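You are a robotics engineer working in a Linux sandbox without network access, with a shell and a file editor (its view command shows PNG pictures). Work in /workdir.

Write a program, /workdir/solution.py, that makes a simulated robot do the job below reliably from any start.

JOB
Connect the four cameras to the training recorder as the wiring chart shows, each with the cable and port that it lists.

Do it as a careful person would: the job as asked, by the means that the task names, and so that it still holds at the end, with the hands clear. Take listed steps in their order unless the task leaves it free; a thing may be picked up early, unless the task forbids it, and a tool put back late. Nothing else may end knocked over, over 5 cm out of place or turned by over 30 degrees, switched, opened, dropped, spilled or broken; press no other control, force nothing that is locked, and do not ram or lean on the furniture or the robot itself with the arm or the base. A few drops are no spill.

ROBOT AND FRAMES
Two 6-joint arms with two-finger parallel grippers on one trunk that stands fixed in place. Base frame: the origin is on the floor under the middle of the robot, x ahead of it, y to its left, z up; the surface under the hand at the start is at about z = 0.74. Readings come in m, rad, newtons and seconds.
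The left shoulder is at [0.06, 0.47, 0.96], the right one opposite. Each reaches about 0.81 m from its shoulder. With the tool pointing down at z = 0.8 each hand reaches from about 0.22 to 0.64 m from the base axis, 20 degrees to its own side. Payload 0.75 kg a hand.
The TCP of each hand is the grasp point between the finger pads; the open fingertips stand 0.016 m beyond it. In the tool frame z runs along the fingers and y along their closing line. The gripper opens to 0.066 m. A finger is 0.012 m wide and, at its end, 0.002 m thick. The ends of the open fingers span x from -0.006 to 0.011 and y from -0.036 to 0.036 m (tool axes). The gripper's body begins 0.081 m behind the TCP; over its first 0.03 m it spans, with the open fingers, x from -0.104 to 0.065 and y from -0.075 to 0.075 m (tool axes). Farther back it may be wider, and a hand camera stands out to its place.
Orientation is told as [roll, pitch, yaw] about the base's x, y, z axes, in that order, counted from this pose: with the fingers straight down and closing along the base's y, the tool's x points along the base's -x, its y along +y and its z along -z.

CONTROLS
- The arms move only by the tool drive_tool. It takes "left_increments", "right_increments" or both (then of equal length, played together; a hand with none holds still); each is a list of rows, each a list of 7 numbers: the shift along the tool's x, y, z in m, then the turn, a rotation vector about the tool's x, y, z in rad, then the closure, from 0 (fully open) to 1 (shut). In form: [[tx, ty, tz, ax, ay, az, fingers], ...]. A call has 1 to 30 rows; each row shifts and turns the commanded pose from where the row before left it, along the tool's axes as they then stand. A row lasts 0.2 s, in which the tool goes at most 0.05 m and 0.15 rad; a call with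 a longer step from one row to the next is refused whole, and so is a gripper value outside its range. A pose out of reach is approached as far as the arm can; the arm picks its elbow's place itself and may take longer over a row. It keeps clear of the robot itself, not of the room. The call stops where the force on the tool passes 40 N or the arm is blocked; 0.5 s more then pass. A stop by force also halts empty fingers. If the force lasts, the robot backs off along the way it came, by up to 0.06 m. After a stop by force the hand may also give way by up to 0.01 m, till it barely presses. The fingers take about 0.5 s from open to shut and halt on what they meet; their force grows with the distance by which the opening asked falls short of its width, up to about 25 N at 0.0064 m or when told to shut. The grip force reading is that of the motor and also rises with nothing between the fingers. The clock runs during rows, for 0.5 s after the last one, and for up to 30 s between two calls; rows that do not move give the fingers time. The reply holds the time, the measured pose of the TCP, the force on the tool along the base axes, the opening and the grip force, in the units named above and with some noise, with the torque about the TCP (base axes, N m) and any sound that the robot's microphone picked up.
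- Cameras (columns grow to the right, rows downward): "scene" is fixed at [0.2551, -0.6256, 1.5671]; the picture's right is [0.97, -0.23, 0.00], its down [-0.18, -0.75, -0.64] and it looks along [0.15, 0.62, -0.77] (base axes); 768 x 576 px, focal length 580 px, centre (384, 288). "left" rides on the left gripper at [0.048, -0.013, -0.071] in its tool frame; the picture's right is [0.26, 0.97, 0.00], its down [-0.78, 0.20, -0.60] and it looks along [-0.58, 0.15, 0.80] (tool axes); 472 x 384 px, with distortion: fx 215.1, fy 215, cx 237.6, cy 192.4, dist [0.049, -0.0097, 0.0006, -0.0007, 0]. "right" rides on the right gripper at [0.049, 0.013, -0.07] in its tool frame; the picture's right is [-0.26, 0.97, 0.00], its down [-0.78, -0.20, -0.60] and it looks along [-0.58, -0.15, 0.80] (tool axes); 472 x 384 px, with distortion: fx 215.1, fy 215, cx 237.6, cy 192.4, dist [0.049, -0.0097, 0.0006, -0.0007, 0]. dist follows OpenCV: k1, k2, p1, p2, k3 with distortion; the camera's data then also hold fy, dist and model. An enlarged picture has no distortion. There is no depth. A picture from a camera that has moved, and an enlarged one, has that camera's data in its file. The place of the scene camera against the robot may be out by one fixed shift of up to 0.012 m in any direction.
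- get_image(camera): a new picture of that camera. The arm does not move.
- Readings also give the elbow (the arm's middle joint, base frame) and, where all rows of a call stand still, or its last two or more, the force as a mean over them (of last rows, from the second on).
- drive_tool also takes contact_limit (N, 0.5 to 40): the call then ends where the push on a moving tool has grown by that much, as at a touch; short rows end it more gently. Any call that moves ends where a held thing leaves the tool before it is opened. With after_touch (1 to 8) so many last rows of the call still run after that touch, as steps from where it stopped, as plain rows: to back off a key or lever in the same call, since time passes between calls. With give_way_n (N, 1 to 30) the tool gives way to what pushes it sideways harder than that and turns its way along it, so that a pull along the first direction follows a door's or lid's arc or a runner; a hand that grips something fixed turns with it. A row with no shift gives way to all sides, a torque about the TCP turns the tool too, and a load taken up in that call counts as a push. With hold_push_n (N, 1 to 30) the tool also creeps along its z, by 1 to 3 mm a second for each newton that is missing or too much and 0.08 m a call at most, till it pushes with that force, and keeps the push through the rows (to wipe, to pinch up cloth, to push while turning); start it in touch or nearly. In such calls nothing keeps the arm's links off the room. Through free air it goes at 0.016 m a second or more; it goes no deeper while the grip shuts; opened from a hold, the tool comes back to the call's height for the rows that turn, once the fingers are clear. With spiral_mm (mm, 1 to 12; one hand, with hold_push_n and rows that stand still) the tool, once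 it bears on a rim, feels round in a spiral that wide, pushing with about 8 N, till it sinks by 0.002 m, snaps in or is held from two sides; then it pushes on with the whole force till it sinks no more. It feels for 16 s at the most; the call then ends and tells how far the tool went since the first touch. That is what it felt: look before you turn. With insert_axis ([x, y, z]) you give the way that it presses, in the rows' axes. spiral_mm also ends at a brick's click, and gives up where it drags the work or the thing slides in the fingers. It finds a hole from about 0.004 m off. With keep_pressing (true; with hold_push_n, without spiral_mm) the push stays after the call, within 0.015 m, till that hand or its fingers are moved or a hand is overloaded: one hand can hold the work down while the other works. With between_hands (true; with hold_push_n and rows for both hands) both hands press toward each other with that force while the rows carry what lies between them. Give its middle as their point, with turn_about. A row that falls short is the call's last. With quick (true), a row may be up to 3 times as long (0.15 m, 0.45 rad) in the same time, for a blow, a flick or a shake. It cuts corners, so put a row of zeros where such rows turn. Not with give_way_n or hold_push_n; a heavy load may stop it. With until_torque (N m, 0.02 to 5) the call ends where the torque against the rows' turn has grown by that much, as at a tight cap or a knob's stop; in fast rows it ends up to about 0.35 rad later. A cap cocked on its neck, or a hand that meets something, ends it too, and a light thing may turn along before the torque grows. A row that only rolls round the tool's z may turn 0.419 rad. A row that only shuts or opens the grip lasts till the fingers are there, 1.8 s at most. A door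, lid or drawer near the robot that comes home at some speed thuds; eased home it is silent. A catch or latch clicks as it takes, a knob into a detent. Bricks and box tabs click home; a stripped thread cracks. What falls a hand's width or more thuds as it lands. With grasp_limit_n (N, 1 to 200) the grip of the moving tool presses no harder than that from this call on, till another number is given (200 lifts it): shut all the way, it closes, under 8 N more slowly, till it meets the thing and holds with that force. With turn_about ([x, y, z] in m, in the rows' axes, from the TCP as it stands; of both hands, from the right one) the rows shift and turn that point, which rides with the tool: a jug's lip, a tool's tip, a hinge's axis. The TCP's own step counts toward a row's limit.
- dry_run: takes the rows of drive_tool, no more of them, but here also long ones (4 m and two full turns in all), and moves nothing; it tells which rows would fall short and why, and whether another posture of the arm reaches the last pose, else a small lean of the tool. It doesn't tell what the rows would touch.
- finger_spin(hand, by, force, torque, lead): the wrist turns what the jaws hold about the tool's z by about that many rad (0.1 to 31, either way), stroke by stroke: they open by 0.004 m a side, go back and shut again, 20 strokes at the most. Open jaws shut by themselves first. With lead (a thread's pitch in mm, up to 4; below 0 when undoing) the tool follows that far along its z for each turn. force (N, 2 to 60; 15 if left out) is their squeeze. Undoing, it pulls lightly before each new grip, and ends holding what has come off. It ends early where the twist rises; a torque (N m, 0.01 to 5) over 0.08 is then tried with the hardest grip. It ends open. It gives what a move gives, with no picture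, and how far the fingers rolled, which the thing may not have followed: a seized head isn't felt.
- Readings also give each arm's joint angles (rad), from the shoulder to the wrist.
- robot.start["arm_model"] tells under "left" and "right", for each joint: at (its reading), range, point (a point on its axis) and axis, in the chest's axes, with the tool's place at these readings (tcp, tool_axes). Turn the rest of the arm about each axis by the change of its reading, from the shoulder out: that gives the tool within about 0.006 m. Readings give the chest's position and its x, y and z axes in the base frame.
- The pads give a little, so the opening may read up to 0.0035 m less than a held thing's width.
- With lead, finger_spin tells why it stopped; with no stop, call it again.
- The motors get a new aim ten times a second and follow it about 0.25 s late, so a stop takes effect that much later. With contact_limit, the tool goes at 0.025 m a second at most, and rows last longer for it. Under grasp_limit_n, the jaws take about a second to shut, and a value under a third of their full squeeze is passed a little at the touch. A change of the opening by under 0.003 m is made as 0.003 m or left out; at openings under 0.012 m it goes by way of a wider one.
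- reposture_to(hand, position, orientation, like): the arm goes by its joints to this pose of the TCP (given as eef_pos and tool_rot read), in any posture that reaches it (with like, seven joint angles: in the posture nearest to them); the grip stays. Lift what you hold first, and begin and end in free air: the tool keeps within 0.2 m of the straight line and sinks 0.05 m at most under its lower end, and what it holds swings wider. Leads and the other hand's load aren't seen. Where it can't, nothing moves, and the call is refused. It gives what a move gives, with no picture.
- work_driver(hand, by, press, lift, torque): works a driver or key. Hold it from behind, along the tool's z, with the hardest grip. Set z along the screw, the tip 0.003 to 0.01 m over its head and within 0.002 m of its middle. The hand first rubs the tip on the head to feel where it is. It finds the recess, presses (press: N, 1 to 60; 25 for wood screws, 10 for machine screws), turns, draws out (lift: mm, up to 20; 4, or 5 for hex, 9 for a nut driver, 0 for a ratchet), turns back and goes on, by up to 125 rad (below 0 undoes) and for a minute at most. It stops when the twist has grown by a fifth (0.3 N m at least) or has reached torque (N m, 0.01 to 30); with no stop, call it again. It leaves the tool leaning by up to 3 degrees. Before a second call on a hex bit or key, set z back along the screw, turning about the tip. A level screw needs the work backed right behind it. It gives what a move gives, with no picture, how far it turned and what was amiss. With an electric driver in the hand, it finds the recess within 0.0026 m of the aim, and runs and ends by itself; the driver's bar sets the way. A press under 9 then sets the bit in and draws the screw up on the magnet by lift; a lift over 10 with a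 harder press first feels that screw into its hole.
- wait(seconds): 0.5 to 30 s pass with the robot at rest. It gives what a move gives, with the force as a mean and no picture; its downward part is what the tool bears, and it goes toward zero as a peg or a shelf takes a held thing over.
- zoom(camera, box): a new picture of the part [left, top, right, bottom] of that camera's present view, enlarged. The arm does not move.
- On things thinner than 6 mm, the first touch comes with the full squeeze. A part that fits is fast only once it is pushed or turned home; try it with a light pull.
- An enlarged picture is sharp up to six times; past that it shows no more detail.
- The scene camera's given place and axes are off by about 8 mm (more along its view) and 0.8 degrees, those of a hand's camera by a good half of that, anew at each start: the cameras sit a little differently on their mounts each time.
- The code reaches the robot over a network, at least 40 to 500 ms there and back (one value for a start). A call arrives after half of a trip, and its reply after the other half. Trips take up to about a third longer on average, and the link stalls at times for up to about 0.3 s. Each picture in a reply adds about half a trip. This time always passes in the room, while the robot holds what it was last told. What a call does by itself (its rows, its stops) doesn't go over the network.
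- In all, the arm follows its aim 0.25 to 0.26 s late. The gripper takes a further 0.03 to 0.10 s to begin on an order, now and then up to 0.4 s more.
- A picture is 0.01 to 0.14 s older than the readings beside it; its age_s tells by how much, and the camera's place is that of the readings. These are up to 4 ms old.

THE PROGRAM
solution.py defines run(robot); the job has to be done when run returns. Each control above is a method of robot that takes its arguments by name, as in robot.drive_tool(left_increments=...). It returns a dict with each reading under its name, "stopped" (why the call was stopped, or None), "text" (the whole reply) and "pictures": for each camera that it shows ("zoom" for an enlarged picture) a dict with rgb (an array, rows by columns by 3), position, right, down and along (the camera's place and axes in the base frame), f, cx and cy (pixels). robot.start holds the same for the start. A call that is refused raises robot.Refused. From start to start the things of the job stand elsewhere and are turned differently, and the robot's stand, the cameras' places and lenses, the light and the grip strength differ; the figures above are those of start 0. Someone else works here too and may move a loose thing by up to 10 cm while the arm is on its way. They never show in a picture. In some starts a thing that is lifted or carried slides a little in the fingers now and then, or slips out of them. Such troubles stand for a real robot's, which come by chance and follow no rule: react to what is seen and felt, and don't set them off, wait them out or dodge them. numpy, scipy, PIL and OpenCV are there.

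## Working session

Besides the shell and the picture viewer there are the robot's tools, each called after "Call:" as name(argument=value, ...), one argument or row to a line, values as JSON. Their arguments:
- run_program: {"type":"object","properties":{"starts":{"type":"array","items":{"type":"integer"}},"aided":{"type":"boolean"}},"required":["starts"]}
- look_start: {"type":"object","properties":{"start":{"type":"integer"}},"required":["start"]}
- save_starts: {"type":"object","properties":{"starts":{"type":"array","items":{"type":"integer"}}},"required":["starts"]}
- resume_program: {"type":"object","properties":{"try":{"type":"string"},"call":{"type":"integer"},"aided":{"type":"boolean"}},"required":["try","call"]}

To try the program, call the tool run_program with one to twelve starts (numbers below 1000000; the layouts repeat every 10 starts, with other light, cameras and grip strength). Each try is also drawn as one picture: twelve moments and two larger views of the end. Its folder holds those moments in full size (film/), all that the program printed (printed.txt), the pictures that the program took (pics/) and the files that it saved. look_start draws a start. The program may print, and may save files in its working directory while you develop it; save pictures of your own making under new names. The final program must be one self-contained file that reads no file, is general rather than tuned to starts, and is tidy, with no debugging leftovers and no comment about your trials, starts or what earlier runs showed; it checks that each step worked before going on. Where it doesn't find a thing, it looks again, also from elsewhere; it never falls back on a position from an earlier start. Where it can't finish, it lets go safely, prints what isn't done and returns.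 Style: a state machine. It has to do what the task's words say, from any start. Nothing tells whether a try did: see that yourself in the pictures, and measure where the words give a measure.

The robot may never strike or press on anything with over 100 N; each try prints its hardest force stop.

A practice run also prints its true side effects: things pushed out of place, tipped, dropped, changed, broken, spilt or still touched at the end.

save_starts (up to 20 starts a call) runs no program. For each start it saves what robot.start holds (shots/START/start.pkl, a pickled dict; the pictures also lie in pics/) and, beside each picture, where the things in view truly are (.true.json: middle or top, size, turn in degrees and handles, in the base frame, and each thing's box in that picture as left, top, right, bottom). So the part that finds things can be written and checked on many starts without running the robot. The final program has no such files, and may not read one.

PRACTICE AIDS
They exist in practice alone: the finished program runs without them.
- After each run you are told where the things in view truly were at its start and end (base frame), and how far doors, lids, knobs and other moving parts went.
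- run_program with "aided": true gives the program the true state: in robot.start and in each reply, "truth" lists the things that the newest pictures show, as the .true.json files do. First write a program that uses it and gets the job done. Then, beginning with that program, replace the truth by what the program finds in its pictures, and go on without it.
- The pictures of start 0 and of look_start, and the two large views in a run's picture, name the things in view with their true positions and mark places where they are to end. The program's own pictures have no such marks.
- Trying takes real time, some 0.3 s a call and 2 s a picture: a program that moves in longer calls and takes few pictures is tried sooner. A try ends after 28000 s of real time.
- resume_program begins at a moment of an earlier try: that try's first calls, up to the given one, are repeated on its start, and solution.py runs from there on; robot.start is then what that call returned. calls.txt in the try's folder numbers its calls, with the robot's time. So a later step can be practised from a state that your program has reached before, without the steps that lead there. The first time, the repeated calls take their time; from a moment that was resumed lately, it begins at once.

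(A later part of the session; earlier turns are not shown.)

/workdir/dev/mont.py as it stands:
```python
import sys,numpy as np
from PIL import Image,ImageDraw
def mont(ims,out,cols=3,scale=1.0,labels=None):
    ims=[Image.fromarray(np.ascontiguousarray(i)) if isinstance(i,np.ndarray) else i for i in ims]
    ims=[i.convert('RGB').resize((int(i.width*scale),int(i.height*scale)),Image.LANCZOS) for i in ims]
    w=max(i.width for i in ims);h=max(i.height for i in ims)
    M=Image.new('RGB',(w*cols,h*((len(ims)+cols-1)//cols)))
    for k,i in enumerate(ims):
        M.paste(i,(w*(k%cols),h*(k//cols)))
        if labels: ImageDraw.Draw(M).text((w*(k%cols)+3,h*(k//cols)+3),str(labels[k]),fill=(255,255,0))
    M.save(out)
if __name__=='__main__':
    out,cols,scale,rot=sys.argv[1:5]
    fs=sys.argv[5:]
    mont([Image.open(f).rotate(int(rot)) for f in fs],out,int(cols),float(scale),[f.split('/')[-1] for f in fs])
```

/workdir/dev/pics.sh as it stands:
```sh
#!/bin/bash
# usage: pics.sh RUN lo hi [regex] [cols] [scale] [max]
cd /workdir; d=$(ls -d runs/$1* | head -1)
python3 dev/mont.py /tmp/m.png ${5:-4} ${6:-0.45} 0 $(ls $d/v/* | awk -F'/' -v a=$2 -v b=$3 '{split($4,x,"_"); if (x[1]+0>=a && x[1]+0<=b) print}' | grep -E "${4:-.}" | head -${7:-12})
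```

Call:
run_program(
  starts=[120,121,122,123,124,125,126,127,128,129],
)

```text
start 120: the program ran to its end; ended at 718 s after 477 calls; force stops 0; side effects: none; picture: runs/039_start120/film.png
truly, at the start (base frame, m): red network cable middle [0.344, 0.314, 0.743]; red plug middle [0.255, 0.158, 0.745], turned 163.0 degrees; red plug middle [0.299, 0.13, 0.745], turned 163.0 degrees; green network cable middle [0.372, -0.231, 0.743]; green plug middle [0.349, -0.048, 0.745], turned -2.0 degrees; green plug middle [0.397, -0.049, 0.745], turned -2.0 degrees; orange network cable middle [0.412, 0.3, 0.745]; orange plug middle [0.391, 0.109, 0.745], turned 179.0 degrees; orange plug middle [0.431, 0.128, 0.745], turned 174.0 degrees; purple network cable middle [0.288, -0.235, 0.743]; purple plug middle [0.254, -0.055, 0.745], turned 4.0 degrees; purple plug middle [0.302, -0.051, 0.745], turned 4.0 degrees
truly, at the end (base frame, m): red network cable middle [0.304, 0.134, 0.755]; red plug middle [0.457, -0.058, 0.772], turned -90.0 degrees; red plug middle [0.457, 0.33, 0.772], turned -89.0 degrees; green network cable middle [0.279, 0.11, 0.752]; green plug middle [0.457, 0.195, 0.772], turned -89.0 degrees; green plug middle [0.457, 0.014, 0.772], turned -90.0 degrees; orange network cable middle [0.279, -0.172, 0.752]; orange plug middle [0.456, -0.274, 0.772], turned -92.0 degrees; orange plug middle [0.456, -0.094, 0.772], turned -90.0 degrees; purple network cable middle [0.303, -0.217, 0.753]; purple plug middle [0.457, -0.022, 0.772], turned -90.0 degrees; purple plug middle [0.457, -0.41, 0.772], turned -91.0 degrees

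start 121: the program ran to its end; ended at 992 s after 657 calls; force stops 3, the hardest at 40 N; side effects: none; picture: runs/039_start121/film.png
truly, at the start (base frame, m): red network cable middle [0.252, 0.33, 0.743]; red plug middle [0.213, 0.15, 0.745], turned 175.0 degrees; red plug middle [0.26, 0.146, 0.745], turned 175.0 degrees; green network cable middle [0.324, -0.177, 0.744]; green plug middle [0.292, 0.003, 0.745], turned 5.0 degrees; green plug middle [0.34, 0.008, 0.745], turned 2.0 degrees; orange network cable middle [0.307, 0.268, 0.743]; orange plug middle [0.305, 0.084, 0.745], turned -146.0 degrees; orange plug middle [0.345, 0.11, 0.745], turned -146.0 degrees; purple network cable middle [0.266, -0.307, 0.744]; purple plug middle [0.208, -0.122, 0.745], turned 12.0 degrees; purple plug middle [0.242, -0.141, 0.745], turned 23.0 degrees
truly, at the end (base frame, m): red network cable middle [0.304, 0.187, 0.753]; red plug middle [0.457, -0.008, 0.772], turned -91.0 degrees; red plug middle [0.457, 0.38, 0.772], turned -89.0 degrees; green network cable middle [0.349, 0.054, 0.759]; green plug middle [0.456, 0.245, 0.772], turned -89.0 degrees; green plug middle [0.456, 0.063, 0.772], turned -88.0 degrees; orange network cable middle [0.305, -0.073, 0.755]; orange plug middle [0.457, -0.225, 0.772], turned -91.0 degrees; orange plug middle [0.456, -0.044, 0.771], turned -89.0 degrees; purple network cable middle [0.368, -0.134, 0.768]; purple plug middle [0.457, 0.028, 0.772], turned 89.0 degrees; purple plug middle [0.457, -0.359, 0.772], turned -92.0 degrees; teal t-shirt middle [0.321, -0.736, 0.786], its own corners (two of the hem, then the upper outer ends) [[0.364, -0.638, 0.742], [0.345, -0.67, 0.741], [0.281,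 -0.64, 0.771], [0.296, -0.64, 0.744]], the middle of its top edge [0.3, -0.795, 0.819], 12% lying open

start 122: the program ran to its end; ended at 814 s after 470 calls; force stops 0; side effects: none; picture: runs/039_start122/film.png
truly, at the start (base frame, m): red network cable middle [0.287, 0.318, 0.743]; red plug middle [0.202, 0.155, 0.745], turned 160.0 degrees; red plug middle [0.247, 0.139, 0.745], turned 160.0 degrees; green network cable middle [0.392, -0.26, 0.745]; green plug middle [0.335, -0.089, 0.745], turned 15.0 degrees; green plug middle [0.381, -0.077, 0.745], turned 15.0 degrees; orange network cable middle [0.422, 0.315, 0.745]; orange plug middle [0.409, 0.171, 0.753], turned 142.0 degrees; orange plug middle [0.411, 0.127, 0.746], turned 153.0 degrees; purple network cable middle [0.323, -0.302, 0.743]; purple plug middle [0.206, -0.161, 0.745], turned 32.0 degrees; purple plug middle [0.246, -0.135, 0.745], turned 32.0 degrees
truly, at the end (base frame, m): red network cable middle [0.304, 0.186, 0.755]; red plug middle [0.457, -0.008, 0.772], turned -90.0 degrees; red plug middle [0.457, 0.38, 0.772], turned -89.0 degrees; green network cable middle [0.278, 0.151, 0.752]; green plug middle [0.457, 0.245, 0.772], turned -90.0 degrees; green plug middle [0.457, 0.064, 0.772], turned -90.0 degrees; orange network cable middle [0.302, -0.153, 0.753]; orange plug middle [0.457, -0.044, 0.772], turned -90.0 degrees; orange plug middle [0.457, -0.225, 0.772], turned -90.0 degrees; purple network cable middle [0.304, -0.166, 0.753]; purple plug middle [0.457, 0.028, 0.772], turned -90.0 degrees; purple plug middle [0.457, -0.36, 0.772], turned -91.0 degrees; teal t-shirt middle [0.321, -0.736, 0.786], its own corners (two of the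 hem, then the upper outer ends) [[0.364, -0.638, 0.742], [0.346, -0.67, 0.741], [0.281, -0.639, 0.771], [0.296, -0.64, 0.744]], the middle of its top edge [0.3, -0.795, 0.819], 12% lying open

start 123: the program ran to its end; ended at 1463 s after 902 calls; force stops 2, the hardest at 40 N; side effects: none; picture: runs/039_start123/film.png
truly, at the start (base frame, m): red network cable middle [0.259, 0.229, 0.744]; red plug middle [0.221, 0.047, 0.745], turned 176.0 degrees; red plug middle [0.269, 0.046, 0.745], turned 177.0 degrees; green network cable middle [0.324, -0.207, 0.744]; green plug middle [0.359, -0.03, 0.745], turned -15.0 degrees; green plug middle [0.395, -0.035, 0.745], turned -19.0 degrees; orange network cable middle [0.335, 0.279, 0.744]; orange plug middle [0.394, 0.105, 0.745], turned -156.0 degrees; orange plug middle [0.437, 0.125, 0.745], turned -153.0 degrees; purple network cable middle [0.236, -0.256, 0.744]; purple plug middle [0.196, -0.071, 0.745], turned 8.0 degrees; purple plug middle [0.241, -0.078, 0.745], turned 7.0 degrees
truly, at the end (base frame, m): red network cable middle [0.344, 0.158, 0.756]; red plug middle [0.457, -0.008, 0.772], turned -89.0 degrees; red plug middle [0.457, 0.38, 0.772], turned -88.0 degrees; green network cable middle [0.352, 0.059, 0.763]; green plug middle [0.457, 0.244, 0.772], turned -88.0 degrees; green plug middle [0.457, 0.063, 0.772], turned -88.0 degrees; orange network cable middle [0.348, -0.032, 0.764]; orange plug middle [0.457, -0.224, 0.772], turned -92.0 degrees; orange plug middle [0.457, -0.043, 0.772], turned -92.0 degrees; purple network cable middle [0.39, -0.111, 0.778]; purple plug middle [0.457, 0.027, 0.772], turned 92.0 degrees; purple plug middle [0.457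, -0.359, 0.772], turned -92.0 degrees; teal t-shirt middle [0.321, -0.736, 0.786], its own corners (two of the hem, then the upper outer ends) [[0.364, -0.638, 0.742], [0.345, -0.67, 0.741], [0.281, -0.64, 0.771], [0.296, -0.64, 0.744]], the middle of its top edge [0.3, -0.795, 0.819], 12% lying open

start 124: the program ran to its end; ended at 1046 s after 679 calls; force stops 1, the hardest at 40 N; side effects: none; picture: runs/039_start124/film.png
truly, at the start (base frame, m): red network cable middle [0.334, 0.234, 0.743]; red plug middle [0.247, 0.072, 0.745], turned 160.0 degrees; red plug middle [0.292, 0.055, 0.745], turned 160.0 degrees; green network cable middle [0.375, -0.237, 0.744]; green plug middle [0.406, -0.057, 0.745], turned -16.0 degrees; green plug middle [0.454, -0.069, 0.745], turned -18.0 degrees; orange network cable middle [0.483, 0.288, 0.805]; orange plug middle [0.391, 0.163, 0.746], turned 162.0 degrees; orange plug middle [0.436, 0.148, 0.746], turned 161.0 degrees; purple network cable middle [0.281, -0.269, 0.744]; purple plug middle [0.239, -0.085, 0.745], turned 7.0 degrees; purple plug middle [0.283, -0.091, 0.745], turned 5.0 degrees
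truly, at the end (base frame, m): red network cable middle [0.304, 0.236, 0.753]; red plug middle [0.457, 0.042, 0.772], turned -91.0 degrees; red plug middle [0.457, 0.43, 0.772], turned -89.0 degrees; green network cable middle [0.301, 0.141, 0.755]; green plug middle [0.457, 0.294, 0.772], turned -88.0 degrees; green plug middle [0.457, 0.114, 0.772], turned -89.0 degrees; orange network cable middle [0.323, 0.002, 0.756]; orange plug middle [0.457, -0.175, 0.772], turned -91.0 degrees; orange plug middle [0.457, 0.006, 0.772], turned -90.0 degrees; purple network cable middle [0.306, -0.106, 0.753]; purple plug middle [0.457, 0.078, 0.772], turned -90.0 degrees; purple plug middle [0.457, -0.31, 0.772], turned -91.0 degrees; teal t-shirt middle [0.321, -0.686, 0.786], its own corners (two of the hem, then the upper outer ends) [[0.364, -0.588, 0.742], [0.345, -0.62, 0.741], [0.281, -0.59, 0.771], [0.296, -0.59, 0.744]], the middle of its top edge [0.3, -0.745, 0.819], 12% lying open

start 125: the program ran to its end; ended at 738 s after 487 calls; force stops 1, the hardest at 54 N; side effects: none; picture: runs/039_start125/film.png
truly, at the start (base frame, m): red network cable middle [0.364, 0.34, 0.743]; red plug middle [0.297, 0.169, 0.745], turned 166.0 degrees; red plug middle [0.344, 0.157, 0.745], turned 166.0 degrees; green network cable middle [0.455, -0.222, 0.743]; green plug middle [0.439, -0.039, 0.745], turned -3.0 degrees; green plug middle [0.487, -0.041, 0.745], turned -3.0 degrees; orange network cable middle [0.447, 0.273, 0.743]; orange plug middle [0.401, 0.094, 0.745], turned 173.0 degrees; orange plug middle [0.448, 0.088, 0.745], turned 173.0 degrees; purple network cable middle [0.325, -0.27, 0.743]; purple plug middle [0.35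, -0.088, 0.745], turned -16.0 degrees; purple plug middle [0.397, -0.101, 0.745], turned -16.0 degrees
truly, at the end (base frame, m): red network cable middle [0.354, 0.186, 0.755]; red plug middle [0.507, -0.008, 0.772], turned -90.0 degrees; red plug middle [0.507, 0.38, 0.772], turned -90.0 degrees; green network cable middle [0.33, 0.146, 0.752]; green plug middle [0.507, 0.245, 0.772], turned -90.0 degrees; green plug middle [0.507, 0.064, 0.772], turned -90.0 degrees; orange network cable middle [0.33, -0.124, 0.751]; orange plug middle [0.507, -0.225, 0.772], turned -91.0 degrees; orange plug middle [0.507, -0.044, 0.772], turned -89.0 degrees; purple network cable middle [0.381, -0.166, 0.756]; purple plug middle [0.507, -0.36, 0.772], turned -91.0 degrees; purple plug middle [0.506, 0.028, 0.772], turned -89.0 degrees

start 126: the program ran to its end; ended at 963 s after 590 calls; force stops 0; side effects: none; picture: runs/039_start126/film.png
truly, at the start (base frame, m): red network cable middle [0.382, 0.337, 0.743]; red plug middle [0.28, 0.184, 0.745], turned 154.0 degrees; red plug middle [0.323, 0.163, 0.745], turned 154.0 degrees; green network cable middle [0.448, -0.232, 0.743]; green plug middle [0.385, -0.072, 0.745], turned 33.0 degrees; green plug middle [0.425, -0.046, 0.745], turned 33.0 degrees; orange network cable middle [0.317, 0.252, 0.746]; orange plug middle [0.392, 0.085, 0.745], turned -147.0 degrees; orange plug middle [0.432, 0.111, 0.745], turned -147.0 degrees; purple network cable middle [0.271, -0.175, 0.743]; purple plug middle [0.306, 0.006, 0.745], turned -18.0 degrees; purple plug middle [0.351, -0.009, 0.745], turned -18.0 degrees
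truly, at the end (base frame, m): red network cable middle [0.355, 0.184, 0.751]; red plug middle [0.507, -0.008, 0.772], turned -90.0 degrees; red plug middle [0.507, 0.38, 0.772], turned -89.0 degrees; green network cable middle [0.336, 0.183, 0.76]; green plug middle [0.507, 0.244, 0.772], turned -88.0 degrees; green plug middle [0.507, 0.064, 0.772], turned -90.0 degrees; orange network cable middle [0.384, -0.127, 0.755]; orange plug middle [0.507, -0.225, 0.772], turned -89.0 degrees; orange plug middle [0.507, -0.044, 0.772], turned -90.0 degrees; purple network cable middle [0.353, -0.166, 0.754]; purple plug middle [0.507, 0.028, 0.772], turned -90.0 degrees; purple plug middle [0.507, -0.36, 0.772], turned -91.0 degrees

start 127: the program ran to its end; ended at 711 s after 433 calls; force stops 0; side effects: none; picture: runs/039_start127/film.png
truly, at the start (base frame, m): red network cable middle [0.272, 0.256, 0.743]; red plug middle [0.222, 0.079, 0.745], turned 172.0 degrees; red plug middle [0.27, 0.072, 0.745], turned 172.0 degrees; green network cable middle [0.429, -0.196, 0.743]; green plug middle [0.393, -0.043, 0.745], turned 38.0 degrees; green plug middle [0.431, -0.013, 0.745], turned 38.0 degrees; orange network cable middle [0.412, 0.297, 0.744]; orange plug middle [0.38, 0.119, 0.745], turned 175.0 degrees; orange plug middle [0.428, 0.115, 0.745], turned 175.0 degrees; purple network cable middle [0.259, -0.359, 0.743]; purple plug middle [0.232, -0.177, 0.745], turned 1.0 degrees; purple plug middle [0.28, -0.176, 0.745], turned 1.0 degrees
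truly, at the end (base frame, m): red network cable middle [0.304, 0.188, 0.752]; red plug middle [0.456, -0.008, 0.772], turned -91.0 degrees; red plug middle [0.457, 0.38, 0.772], turned -89.0 degrees; green network cable middle [0.283, 0.144, 0.752]; green plug middle [0.457, 0.245, 0.772], turned -89.0 degrees; green plug middle [0.457, 0.064, 0.772], turned -89.0 degrees; orange network cable middle [0.307, -0.07, 0.752]; orange plug middle [0.456, -0.225, 0.772], turned -91.0 degrees; orange plug middle [0.457, -0.044, 0.772], turned -91.0 degrees; purple network cable middle [0.304, -0.167, 0.754]; purple plug middle [0.457, 0.028, 0.772], turned -90.0 degrees; purple plug middle [0.457, -0.36, 0.772], turned -90.0 degrees

start 128: the program ran to its end; ended at 949 s after 477 calls; force stops 0; side effects: cw green cable is still touched; picture: runs/039_start128/film.png
truly, at the start (base frame, m): red network cable middle [0.294, 0.218, 0.743]; red plug middle [0.194, 0.064, 0.745], turned 155.0 degrees; red plug middle [0.237, 0.043, 0.745], turned 155.0 degrees; green network cable middle [0.336, -0.179, 0.743]; green plug middle [0.314, 0.004, 0.745], turned -1.0 degrees; green plug middle [0.362, 0.003, 0.745], turned -1.0 degrees; orange network cable middle [0.419, 0.376, 0.744]; orange plug middle [0.373, 0.203, 0.745], turned 164.0 degrees; orange plug middle [0.419, 0.189, 0.745], turned 164.0 degrees; purple network cable middle [0.249, -0.245, 0.743]; purple plug middle [0.253, -0.061, 0.745], turned -9.0 degrees; purple plug middle [0.3, -0.068, 0.745], turned -9.0 degrees
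truly, at the end (base frame, m): red network cable middle [0.304, 0.186, 0.752]; red plug middle [0.457, -0.008, 0.772], turned -90.0 degrees; red plug middle [0.457, 0.38, 0.772], turned -89.0 degrees; green network cable middle [0.3, 0.136, 0.756]; green plug middle [0.457, 0.244, 0.772], turned -88.0 degrees; green plug middle [0.457, 0.064, 0.772], turned -90.0 degrees; orange network cable middle [0.354, -0.211, 0.757]; orange plug middle [0.457, -0.044, 0.772], turned -90.0 degrees; orange plug middle [0.457, -0.225, 0.772], turned -91.0 degrees; purple network cable middle [0.303, -0.166, 0.753]; purple plug middle [0.457, 0.028, 0.772], turned -90.0 degrees; purple plug middle [0.457, -0.36, 0.772], turned -91.0 degrees

start 129: the program ran to its end; ended at 1516 s after 948 calls; force stops 7, the hardest at 68 N; side effects: none; picture: runs/039_start129/film.png
truly, at the start (base frame, m): red network cable middle [0.222, 0.334, 0.744]; red plug middle [0.184, 0.15, 0.745], turned 177.0 degrees; red plug middle [0.227, 0.155, 0.745], turned 173.0 degrees; green network cable middle [0.388, -0.323, 0.743]; green plug middle [0.375, -0.149, 0.745], turned 12.0 degrees; green plug middle [0.422, -0.139, 0.745], turned 12.0 degrees; orange network cable middle [0.32, 0.281, 0.744]; orange plug middle [0.38, 0.107, 0.745], turned -156.0 degrees; orange plug middle [0.422, 0.128, 0.745], turned -152.0 degrees; purple network cable middle [0.282, -0.201, 0.743]; purple plug middle [0.291, -0.017, 0.745], turned -10.0 degrees; purple plug middle [0.338, -0.026, 0.745], turned -10.0 degrees
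truly, at the end (base frame, m): red network cable middle [0.39, 0.15, 0.763]; red plug middle [0.456, 0.379, 0.772], turned -88.0 degrees; green network cable middle [0.383, 0.107, 0.754]; green plug middle [0.456, 0.245, 0.772], turned -89.0 degrees; green plug middle [0.456, 0.063, 0.772], turned -89.0 degrees; orange network cable middle [0.405, -0.026, 0.765]; orange plug middle [0.457, -0.224, 0.772], turned -92.0 degrees; orange plug middle [0.457, -0.044, 0.772], turned -88.0 degrees; purple network cable middle [0.303, -0.168, 0.751]; purple plug middle [0.457, 0.027, 0.772], turned -88.0 degrees; purple plug middle [0.456, -0.359, 0.772], turned -92.0 degrees; teal t-shirt middle [0.321, -0.736, 0.786], its own corners (two of the hem, then the upper outer ends) [[0.364, -0.638, 0.742], [0.345, -0.67, 0.741], [0.281, -0.64, 0.771], [0.296, -0.64, 0.744]], the middle of its top edge [0.3, -0.795, 0.819], 12% lying open
```

```bash
cd /workdir && for r in 121 123 128 129; do python3 dev/brief.py 039_start$r | cut -c1-170; cat runs/039_start$r/printed.txt | head -3; done
```

```text
== 039_start121
66 Pc R (25,0,9) d25 [.232 -.129] 112 g l e HOME
101 Rc L (21,0,0) d21 [.255 .145] -92 g l e HOME
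140 Oc L (21,0,0) r [.293 .076] -60 g l >(33.-4.-6.)
162 Oc R (25,0,0) d25 [.329 -.04 ] -56 g l e HOME
196 Gc R (25,0,0) r [.303 -.111] 104 g l >(35.10.9.)
218 Gc L (25,-54,-9) d25 [.396 -.034] 76 g l e HOME
258 Op R (25,0,0) d25 [.448 -.11 ] 0 g l e HOME
293 tug Gp R 1 (8,0,-36) [.453 -.021] 8. !stop
304 tug Gp R 5 (8,0,-24) [.453 -.021] 76. w.0038 !stop >(41.10.75.)
343 tug Gp R 7 (8,0,-24) [.468 -.024] 72.
369 tug Gp L 1 (8,0,0) [.381 .23 ] 72. w.0019 >(31.18.9.)
406 tug Gp R 3 (8,0,-24) [.443 -.028] 68. w.004 !stop >(33.8.9.)
446 tug Gp R 12 (8,0,-24) [.48 -.069] 68. w.0036 >(41.16.75.) !stop
469 Gp L (8,0,0) d8 [.392 .061] 88 g l e HOME
504 Rp L (32,-30,-17) d32 [.22 .203] -72 g l e HOME
556 tug Pp R 1 (8,0,0) [.383 -.056] 32.
584 tug Pp R 5 (8,0,0) [.377 -.046] 4. w.0038 >(37.8.75.)
605 Pp R (40,-54,0) d40 [.179 -.236] -128 g l e !stop !stop HOME INSPECT
== 039_start123
60 Rc L (21,0,0) d21 [.27 .038] -92 g l e HOME
95 Pc R (21,0,9) d21 [.242 -.069] 96 g l e HOME
129 Gc R (25,0,0) r [.354 -.049] 68 g l >(41.8.6.)
151 Gc L (21,-15,-17) d21 [.388 -.038] 64 g l e HOME
185 Oc L (25,0,0) r [.376 .155] -76 g l >(37.-10.-75.)
209 Oc R (21,30,9) d21 [.369 .019] -76 g l RG >(371.7-24.5-42.9) g
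234 Oc R (21,15,9) d21 [.355 -.012] -76 g l RG >(357.1-3.8-45.6) g
260 Oc R (25,30,9) d25 [.341 -.015] -84 g l e HOME
293 tug Gp R 5 (8,0,-24) [.462 -.01 ] 72. w.0
309 tug Gp R 7 (8,0,-24) [.463 -.009] 68. w.0
327 tug Gp R 12 (8,0,-12) [.463 -.01 ] 28. w.004 >(39.8.75.)
349 Gp L (17,0,-9) d17 [.43 .037] 68 g l e not home [.8 -4.3 1.5] e HOME
400 Rp L (40,0,0) d40 [.194 .206] -148 g l e !stop !stop HOME
454 tug Op L 9 (8,0,0) [.469 .027] -44. !route
480 tug Op L 12 (8,0,0) [.47 .025] -4. w.004 >(43.-12.-6.)
501 Op R (21,42,17) d21 [.459 -.058] -64
503 tug Op R 5 (8,0,12) [.462 -.056] -6. w.0
520 tug Op L 12 (8,0,0) [.459 -.048] -48. w.0032 >(31.-16.-9.)
542 Op R (25,42,9) d25 [.457 -.051] -36
544 Op R (21,0,26) d21 [.46 -.049] -36 g l e not home [1.3 3.9 .9] e HOME
616 tug Pp R 3 (8,0,12) [.43 -.354] -72. w.0015
651 tug Pp R 1 (25,0,0) [.431 -.354] -64. w.001
684 tug Pp R 3 (8,0,0) [.4 -.33] -76. w.0013
717 tug Pp R 1 (8,0,0) [.373 -.164] -64. w.0032 >(29.-14.-9.)
756 tug Pp R 1 (25,0,0) [.207 -.038] 168. w.004 >(39.10.6.) !stop
794 tug Pp L 3 (8,0,0) [.205 .001] -176. w.006 >(37.-10.-9.)
817 Pp R (40,0,0) d40 [.284 -.219] -104
820 Pp L (40,0,26) d40 [.282 -.217] -108
823 Pp R (40,-15,26) d40 [.287 -.228] -104
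828 Pp L (40,0,26) d40 [.281 -.217] -108
836 Pp L (32,-30,35) d32 [.284 -.218] -104
839 Pp R (40,-15,26) d40 [.282 -.229] -108 g l RG >(283.2-214.6-9.8) l e HOME INSPECT
== 039_start128
62 Rc L (21,0,-9) d21 [.24 .028] -116 g l e HOME
98 Pc R (21,0,0) d21 [.311 -.067] 80 g l e HOME
133 Gc L (25,-30,-9) d25 [.321 .016] 88 g l e HOME
167 Oc L (25,15,0) r [.377 .184] -108 g l >(35.-10.-9.)
190 Oc L (-5,0,9) r [.422 .168] -108 g l >(31.-4.-6.)
214 Oc R (25,-42,-9) d25 [.231 .065] -144 g l e HOME
253 Gp L (40,-30,9) d40 [.48 .152] 8 g l e HOME
289 tug Op R 7 (8,0,0) [.46 -.21] 36. w.0037 >(39.-18.6.)
310 Op R (25,0,-9) d25 [.435 -.227] 36 g l
335 Op R (32,-15,0) d32 [.46 -.308] 16 g l e HOME
372 Rp L (32,-15,-9) d32 [.27 .204] -68 g l e HOME
409 Pp R (32,15,9) d32 [.25 -.075] 76 g l e not home [.7 6.6 3.7] e HOME INSPECT
== 039_start129
76 Rc L (21,-15,-17) d21 [.23 .143] -96 g l e !stop !stop not home [19. .3 3.8] RG >(277.7145.-96.3) g l e HOME
151 Pc R (21,0,0) d21 [.345 -.017] 80 g l e HOME
185 Oc L (25,0,0) r [.378 .197] -76 g l >(39.-8.-6.)
208 Oc R (25,42,9) d25 [.397 -.002] -84 g l RG >(385.5-26.1-41.4) g
235 Oc R (25,30,9) d25 [.372 -.016] -84 g l e HOME
272 Gc R (25,-15,0) r [.378 -.13 ] 104 g l >(35.10.9.)
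295 Gc L (21,0,0) d21 [.347 .103] 92 g l e HOME
330 Gp L (25,0,0) d25 [.461 -.013] -4 g l e HOME
365 Pp R (21,0,0) r [.297 -.055] 60 g l >(35.2.45.)
387 Pp L (25,-15,0) d25 [.343 .023] 56 g l e not home [1.2 1.6 1.3] e HOME
443 tug Op L 9 (8,0,36) [.458 .099] -6. w.0
464 tug Op L 5 (8,25,36) [.46 .099] -88. w.0041 >(35.-12.-105.)
486 Op R (21,15,0) d21 [.356 -.115] -120 g l e HOME
542 tug Rp L 3 (8,0,0) [.427 .104] 2.
570 tug Rp L 5 (8,0,0) [.426 .121] 24. w.0035 >(39.18.3.)
609 Rp L (40,0,0) d40 [.381 .12 ] -88 g
637 Rp L (40,0,0) d40 [.381 .119] -88 g
665 tug Rp L 1 (8,0,0) [.393 .124] -8. w.0067 !stop >(31.2.-75.)
705 tug Rp L 5 (8,0,0) [.33 .073] -104. w.0009
739 tug Rp L 3 (8,0,12) [.218 .107] 164. w.0041 >(27.16.105.) !stop
779 Rp L (25,0,0) d25 [.361 .048] -120
781 Rp L (32,0,0) d32 [.344 .064] 48
783 tug Rp L 3 (8,0,24) [.446 .248] -52. !stop w.007 >(33.8.-105.)
823 tug Rp L 5 (8,0,0) [.207 .069] 18. w.0038 >(33.24.105.)
846 Rp L (32,0,0) d32 [.372 -.012] -88 g
856 Rp L (40,0,-9) d40 [.371 -.014] -92 g l RG >(345.315.3-88.6) !stop
878 Rp L (40,0,0) d40 [.342 -.014] -100 g l e !stop not home [-4.6 -2.6 -8.6] e !stop HOME INSPECT
```

View /workdir/runs/039_start128/film.png

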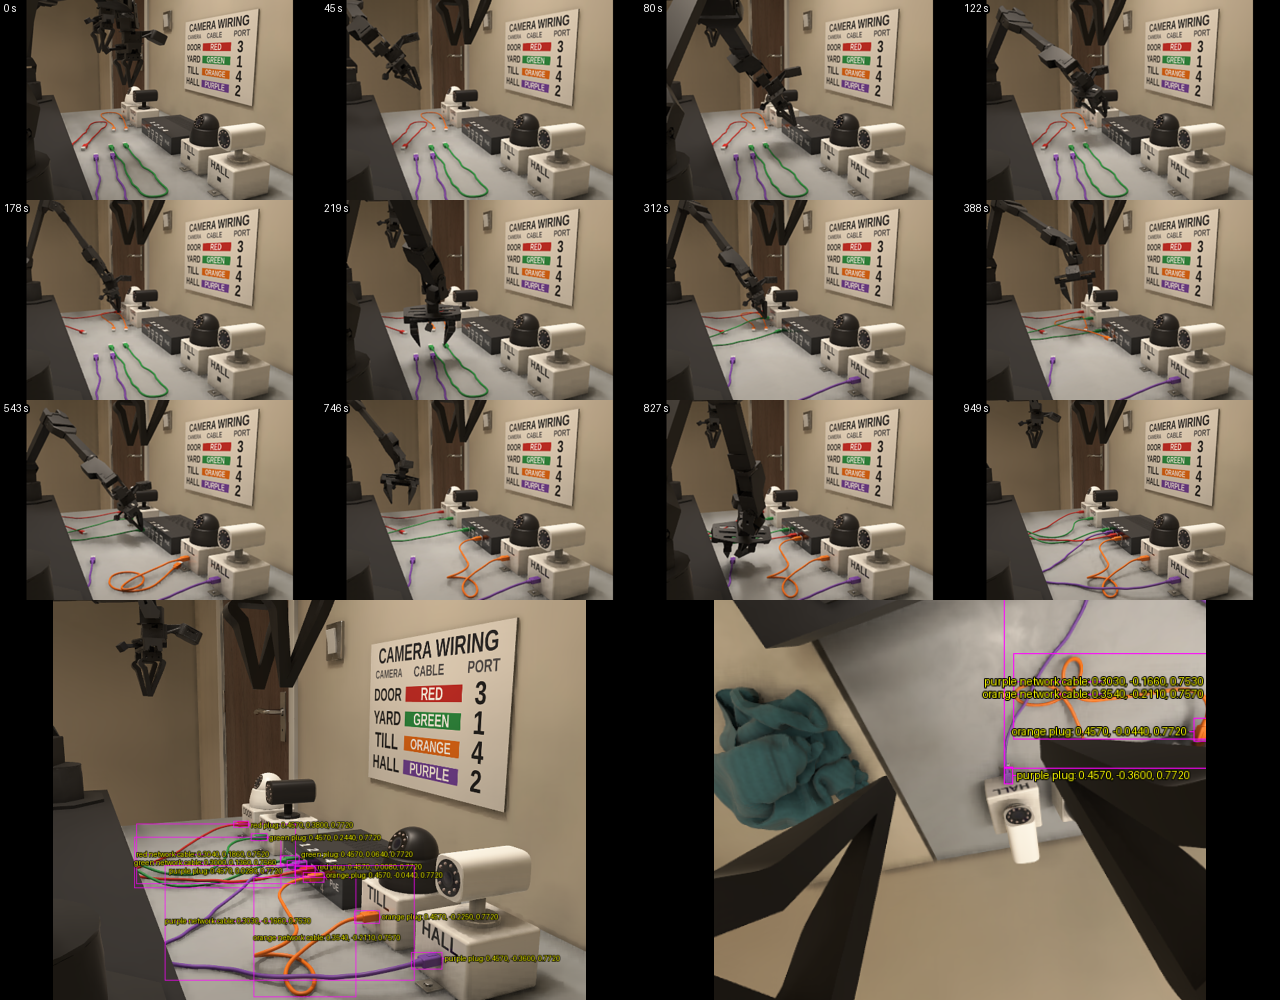

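```bash
cd /workdir && ls runs/039_start128/v | awk -F_ '$1>=365' | tr '\n' ' '; python3 - <<'EOF'
import cv2,glob,numpy as np
d='/workdir/runs/039_start128/'
f=sorted(glob.glob(d+'film/*'))[-1]; a=cv2.imread(f); print(a.shape)
c=cv2.resize(a[270:480,60:400],None,fx=3,fy=3,interpolation=cv2.INTER_CUBIC)
v=[cv2.imread(x) for x in sorted(glob.glob(d+'v/*survey*'))[-4:]]
v=[cv2.resize(x,(510,415)) for x in v]
out=np.vstack([c,np.hstack(v[:2]),np.hstack(v[2:])])
cv2.imwrite('/tmp/m.png',np.clip(out*1.3,0,255).astype('uint8'))
EOF
```

```text
0369_survey.jpg 0371_survey.jpg 0374_hover.jpg 0376_lying.jpg 0378_lying.jpg 0385_held.jpg 0388_align.jpg 0388_held.jpg 0390_align.jpg 0406_survey.jpg 0408_survey.jpg 0411_hover.jpg 0413_lying.jpg 0415_lying.jpg 0421_held.jpg 0425_align.jpg 0425_held.jpg 0427_align.jpg 0437_stuck.jpg 0441_align.jpg 0441_held.jpg 0443_align.jpg 0459_inspect.jpg 0462_inspect.jpg 0465_inspect.jpg 0469_inspect.jpg 0472_inspect.jpg 0475_inspect.jpg (400, 640, 3)
```

View /tmp/m.png

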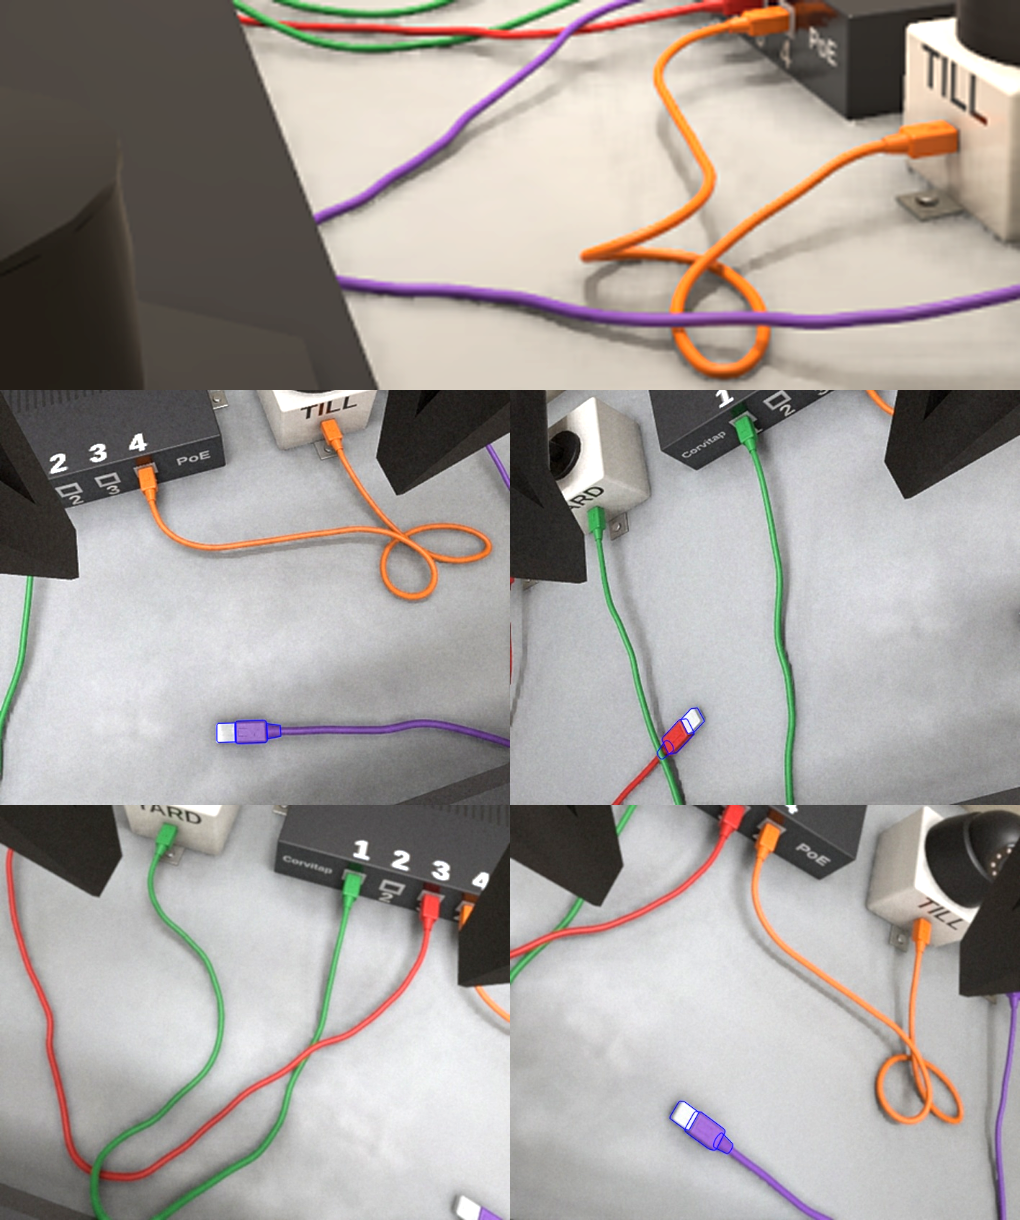

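```bash
cd /workdir && grep -h -B0 "stopped" runs/039_*/dbg.txt | cut -c1-140; awk -F'[][]' '$2>=88 && $2<=118' runs/039_start129/dbg.txt | cut -c1-200
```

```text
[298]    [stopped] stopped in row 1 (right hand): the force on the tool passed its limit at 40 N (the readings are from after the stop); the
--
[314]    [stopped] stopped in row 3 (right hand): the held thing left the tool; the commanded pose is now the measured one
--
[417]    [stopped] stopped in row 2 (right hand): the held thing left the tool; the commanded pose is now the measured one
--
[460]    [stopped] stopped in row 3 (right hand): the held thing left the tool; the commanded pose is now the measured one
--
[630]    [stopped] stopped in row 4 (right hand): the force on the tool passed its limit at 40 N (the readings are from after the stop); the
--
[631]    [stopped] stopped in row 8 (right hand): the force on the tool passed its limit at 40 N (the readings are from after the stop); the
--
[249]    [stopped] stopped in row 6 (right hand): the held thing left the tool; the commanded pose is now the measured one
--
[425]    [stopped] stopped in row 6 (left hand): the force on the tool passed its limit at 40 N (the readings are from after the stop); the 
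--
[427]    [stopped] stopped in row 6 (left hand): the force on the tool passed its limit at 40 N (the readings are from after the stop); the 
--
[769]    [stopped] stopped in row 23 (right hand): the held thing left the tool; the commanded pose is now the measured one
--
[485]    [stopped] stopped in row 2 (right hand): the force on the tool passed its limit at 40 N (the readings are from after the stop); the
--
[335]    [stopped] stopped in row 3 (right hand): the held thing left the tool; the commanded pose is now the measured one
[337]    [stopped] stopped in row 2 (right hand): the force on the tool passed its limit at 54 N (the readings are from after the stop); the
--
[71]    [stopped] stopped in row 3 (left hand): the held thing left the tool; the commanded pose is now the measured one
[72]    [stopped] stopped in row 1 (left hand): the held thing left the tool; the commanded pose is now the measured one
[73]    [stopped] stopped in row 1 (left hand): the held thing left the tool; the commanded pose is now the measured one
--
[91]    [stopped] stopped in row 2 (left hand): the held thing left the tool; the commanded pose is now the measured one
--
[105]    [stopped] stopped in row 3 (left hand): the force on the tool passed its limit at 40 N (the readings are from after the stop); the 
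--
[106]    [stopped] stopped in row 3 (left hand): the force on the tool passed its limit at 40 N (the readings are from after the stop); the 
--
[677]    [stopped] stopped in row 10 (left hand): the held thing left the tool; the commanded pose is now the measured one
--
[753]    [stopped] stopped in row 16 (left hand): the force on the tool passed its limit at 40 N (the readings are from after the stop); the
--
[793]    [stopped] stopped in row 1 (left hand): the force on the tool passed its limit at 68 N (the readings are from after the stop); the 
--
[870]    [stopped] stopped in row 5 (left hand): the force on the tool passed its limit at 40 N (the readings are from after the stop); the 
--
[901]    [stopped] stopped in row 3 (left hand): the force on the tool passed its limit at 40 N (the readings are from after the stop); the 
--
[921]    [stopped] stopped in row 7 (left hand): the force on the tool passed its limit at 40 N (the readings are from after the stop); the 
[89] held 183 0.98 [-1.4  0.2 -3.1] ypr [ 0.5 -0.1  4.4] w 0.013
[89] -- carry t 152 cpu 13
[90] -- align t 158 cpu 13
[92] held 109 0.99 [-1.2  0.1 -3.2] ypr [ 0.1 -0.2  3.6] w 0.013
[92] socket 0.97 60 1.0 [469.  386.8 771.7] ypr [0.4 0.2 0. ] tip [-27.1  -8.   -5.6]
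[92] reconciled 43 rms 0.56 last [-0.2  0.2 -0.1  0.   0.2 -0.1] [-2.3  0.4 -0.7  3.1  1.1  0.5  0.4  1.  -0. ]
[94] socket 0.97 63 1.0 [469.  386.9 772.1] ypr [0.3 0.3 0. ] tip [-12.5  -4.1  -2.2]
[94] reconciled 44 rms 0.56 last [-0.1  0.1  0.1  0.   0.3 -0.1] [-2.3  0.4 -0.7  3.1  1.1  0.5  0.4  1.  -0. ]
[94] -- enter t 160 cpu 13
[98] enter [-1.8 -0.2  3.5] [-0.   0.9  2.5] [-0.   0.7  2.8] [ 2.5 -0.  -0.3]
[98] -- seat t 167 cpu 13
[99] shove 5 [ 3.7  0.3 -0.1] [ 0.   0.5 -0. ] [-15.9, 1.8, 0.3]
[100] shove 9 [ 5.1  0.4 -0. ] [ 0.1  0.4 -0.1] [-24.5, 3.3, 3.1]
[101] shove 13 [8.  0.6 1. ] [ 0.3  0.  -0.4] [-25.5, 2.3, 2.0]
[102] shove 14 [9.5 0.6 0.9] [ 0.3  0.3 -0.2] [-31.4, 4.1, 2.8]
[103] shove 18 [10.7  0.6  1. ] [-0.   0.3 -0.6] [-34.5, 3.8, 5.8]
[104] shove 22 [19.3  1.2  4.7] [-0.  -0.8  0.3] [-35.1, 4.0, 0.8]
[105]    [stopped] stopped in row 3 (left hand): the force on the tool passed its limit at 40 N (the readings are from after the stop); the commanded pose is now the mea
[105] shove 23 [19.   0.6  4.1] [-0.  -0.2  0.2] [4.7, -1.1, 3.1]
[106]    [stopped] stopped in row 3 (left hand): the force on the tool passed its limit at 40 N (the readings are from after the stop); the commanded pose is now the mea
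[106] shove 27 [19.2  0.4  3.6] [ 0.5 -0.3 -0.5] [0.4, 1.0, 2.8]
[107] -- withdraw t 182 cpu 13
[107] ## not home [19.   0.3  3.8]
[109] shove -5 [15.3  0.6  4.2] [ 1.   0.  -0.5] [16.3, -8.0, -8.8]
[110] shove -6 [8.4 3.6 2.2] [ 0.9  0.8 -0. ] [10.2, -3.4, -8.5]
[111] shove -7 [ 0.1  8.1 -2. ] [ 1.2  1.3 -0.1] [9.5, -2.5, -6.9]
[113] -- align t 191 cpu 13
[115] held 36 0.34 [-4.  -0.7 -6.5] ypr [-3.3 -2.4  3.8] w 0.0128
[115] held 90 0.92 [-11.1   0.   -6.9] ypr [-0.9  1.3  1.8] w 0.0128
[115] -- regrip t 192 cpu 14
[115] ## regrip
[115] ## lay down  [277.7 145.  745.5] ypr [-96.3   0.    0. ]
```

```bash
cd /workdir && awk -F'[][]' '$2>=878' runs/039_start129/dbg.txt | grep -v reconciled | cut -c1-200
```

```text
[878] survey left 0 -0.11 [('red', 0, 0.342, -0.014, -100)]
[878] -- approach t 1401 cpu 95
[878] ## pick the red cable's recorder port left (40, 0, 0) direct40 [ 0.342 -0.014] -100 1.9
[880] hover [(0, 'roll', -1)]
[880] -- grasp t 1406 cpu 95
[880] grasp the red cable's recorder port (40, 0, 0) [342.6 -14.8 745.5] ypr [-100.    0.    0.]
[882] lying 104 0.98 [342.9 -15.1 745.9] ypr [-101.    -1.    -2.3]
[882] opening 0.025849999999999998 0 0.0
[884] lying 131 0.96 [343.  -15.2 746. ] ypr [-100.8   -0.8   -1.9]
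[888] down [-0.7  0.  -0.1 -2.4 -4.2 -2.1]
[889] -- lift t 1417 cpu 96
[889] width 0.0128
[891] held 117 0.92 [ 0.1 -0.   0.6] ypr [-0.2 -0.1 -1.5] w 0.0128
[891] -- carry t 1418 cpu 96
[893] -- align t 1427 cpu 96
[895] held 95 0.9 [ 0.4 -0.1  0.4] ypr [-0.5 -0.3 -1.4] w 0.0128
[895] socket 0.94 78 1.0 [473.7  -2.1 771.4] ypr [ 1.2 -0.3 -0.1] tip [-26.   -5.3  -4.9]
[897] socket 0.62 37 0.93 [479.2  -1.2 770.7] ypr [ 1.  0. -0.] tip [-19.2  -3.9  -2.7]
[897] -- enter t 1430 cpu 96
[901]    [stopped] stopped in row 3 (left hand): the force on the tool passed its limit at 40 N (the readings are from after the stop); the commanded pose is now the mea
[904] enter [-9.  -2.9  1.9] [-7.8 -3.  -4.6] [-4.6 -3.  -3. ] [-5.1 -3.2 -3.9] [-4.4 -2.4 -7.2] [-4.4 -1.4 -7.2] [-4.5 -1.3 -7.1]
[904] -- seat t 1444 cpu 96
[905] shove 5 [-4.5 -2.5 -8.5] [-0.4 -0.2  0. ] [-17.1, 12.7, 7.7]
[906] -- withdraw t 1447 cpu 96
[906] ## not home [-4.6 -2.6 -8.6]
[909] -- align t 1450 cpu 96
[911] held 103 0.95 [-0.1  0.1  0.6] ypr [-0.2 -0.6 -0.6] w 0.0128
[911] socket 0.82 64 0.98 [475.   -1.8 771.6] ypr [ 1.  -0.   0.1] tip [-16.7  -1.1  -9.7]
[913] socket 0.63 41 1.0 [473.8  -1.9 771.7] ypr [ 1.  -0.   0.2] tip [-10.1  -0.7  -7.2]
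[913] -- enter t 1453 cpu 96
[917] enter [-3.7  0.9  1.5] [0.3 0.3 1.4] [1.1 1.1 1.3] [ 3.4 -0.7  0.1]
[917] -- seat t 1459 cpu 97
[918] shove 5 [ 6.6 -0.1  0.1] [-0.1 -0.1  0.4] [-14.5, 19.6, 5.5]
[919] shove 6 [ 7.5 -0.5 -0.1] [-0.1  0.1  0.6] [-15.0, 13.4, 8.2]
[920] shove 10 [ 8.3 -0.6 -0.1] [ 0.2 -0.   0.3] [-26.4, 25.8, 7.3]
[921]    [stopped] stopped in row 7 (left hand): the force on the tool passed its limit at 40 N (the readings are from after the stop); the commanded pose is now the mea
[921] shove 14 [ 9.3 -0.7 -0. ] [-0.1 -0.4  0.7] [1.7, -2.5, 1.1]
[922]    [text] heard: snap
[922] shove 18 [13.  -0.2 -0. ] [ 0.5 -0.4 -0.2] [-21.2, 5.5, 2.8]
[924] pressed [13.9 -0.7 -0.1]
[925] -- release t 1473 cpu 97
[925] ## home the red cable's recorder port [13.7 -0.7  0. ] face 1.1
[927] -- survey t 1477 cpu 97
[927] -- inspect t 1477 cpu 97
[930] shows the red cable's camera 0.9
[933] shows the green cable's camera 0.92
[936] shows the purple cable's recorder port 0.58
[936] shows the green cable's recorder port 0.8
[940] shows the orange cable's recorder port 0.53
[940] shows the red cable's recorder port 0.7
[943] shows the orange cable's camera 0.8
[946] shows the purple cable's camera 0.88
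[946] -- finish t 1511 cpu 97
```

```bash
cd /workdir && dev/pics.sh 039_start121 255 345 'survey|hover|tug' 4 0.62 12 && cp /tmp/m.png /tmp/m1.png && dev/pics.sh 039_start123 290 350 'survey|hover|tug' 4 0.62 12 && python3 -c "
import cv2,numpy as np
a,b=cv2.imread('/tmp/m1.png'),cv2.imread('/tmp/m.png'); cv2.imwrite('/tmp/m.png',np.vstack([a,b]))"
```

```text
(no output)
```

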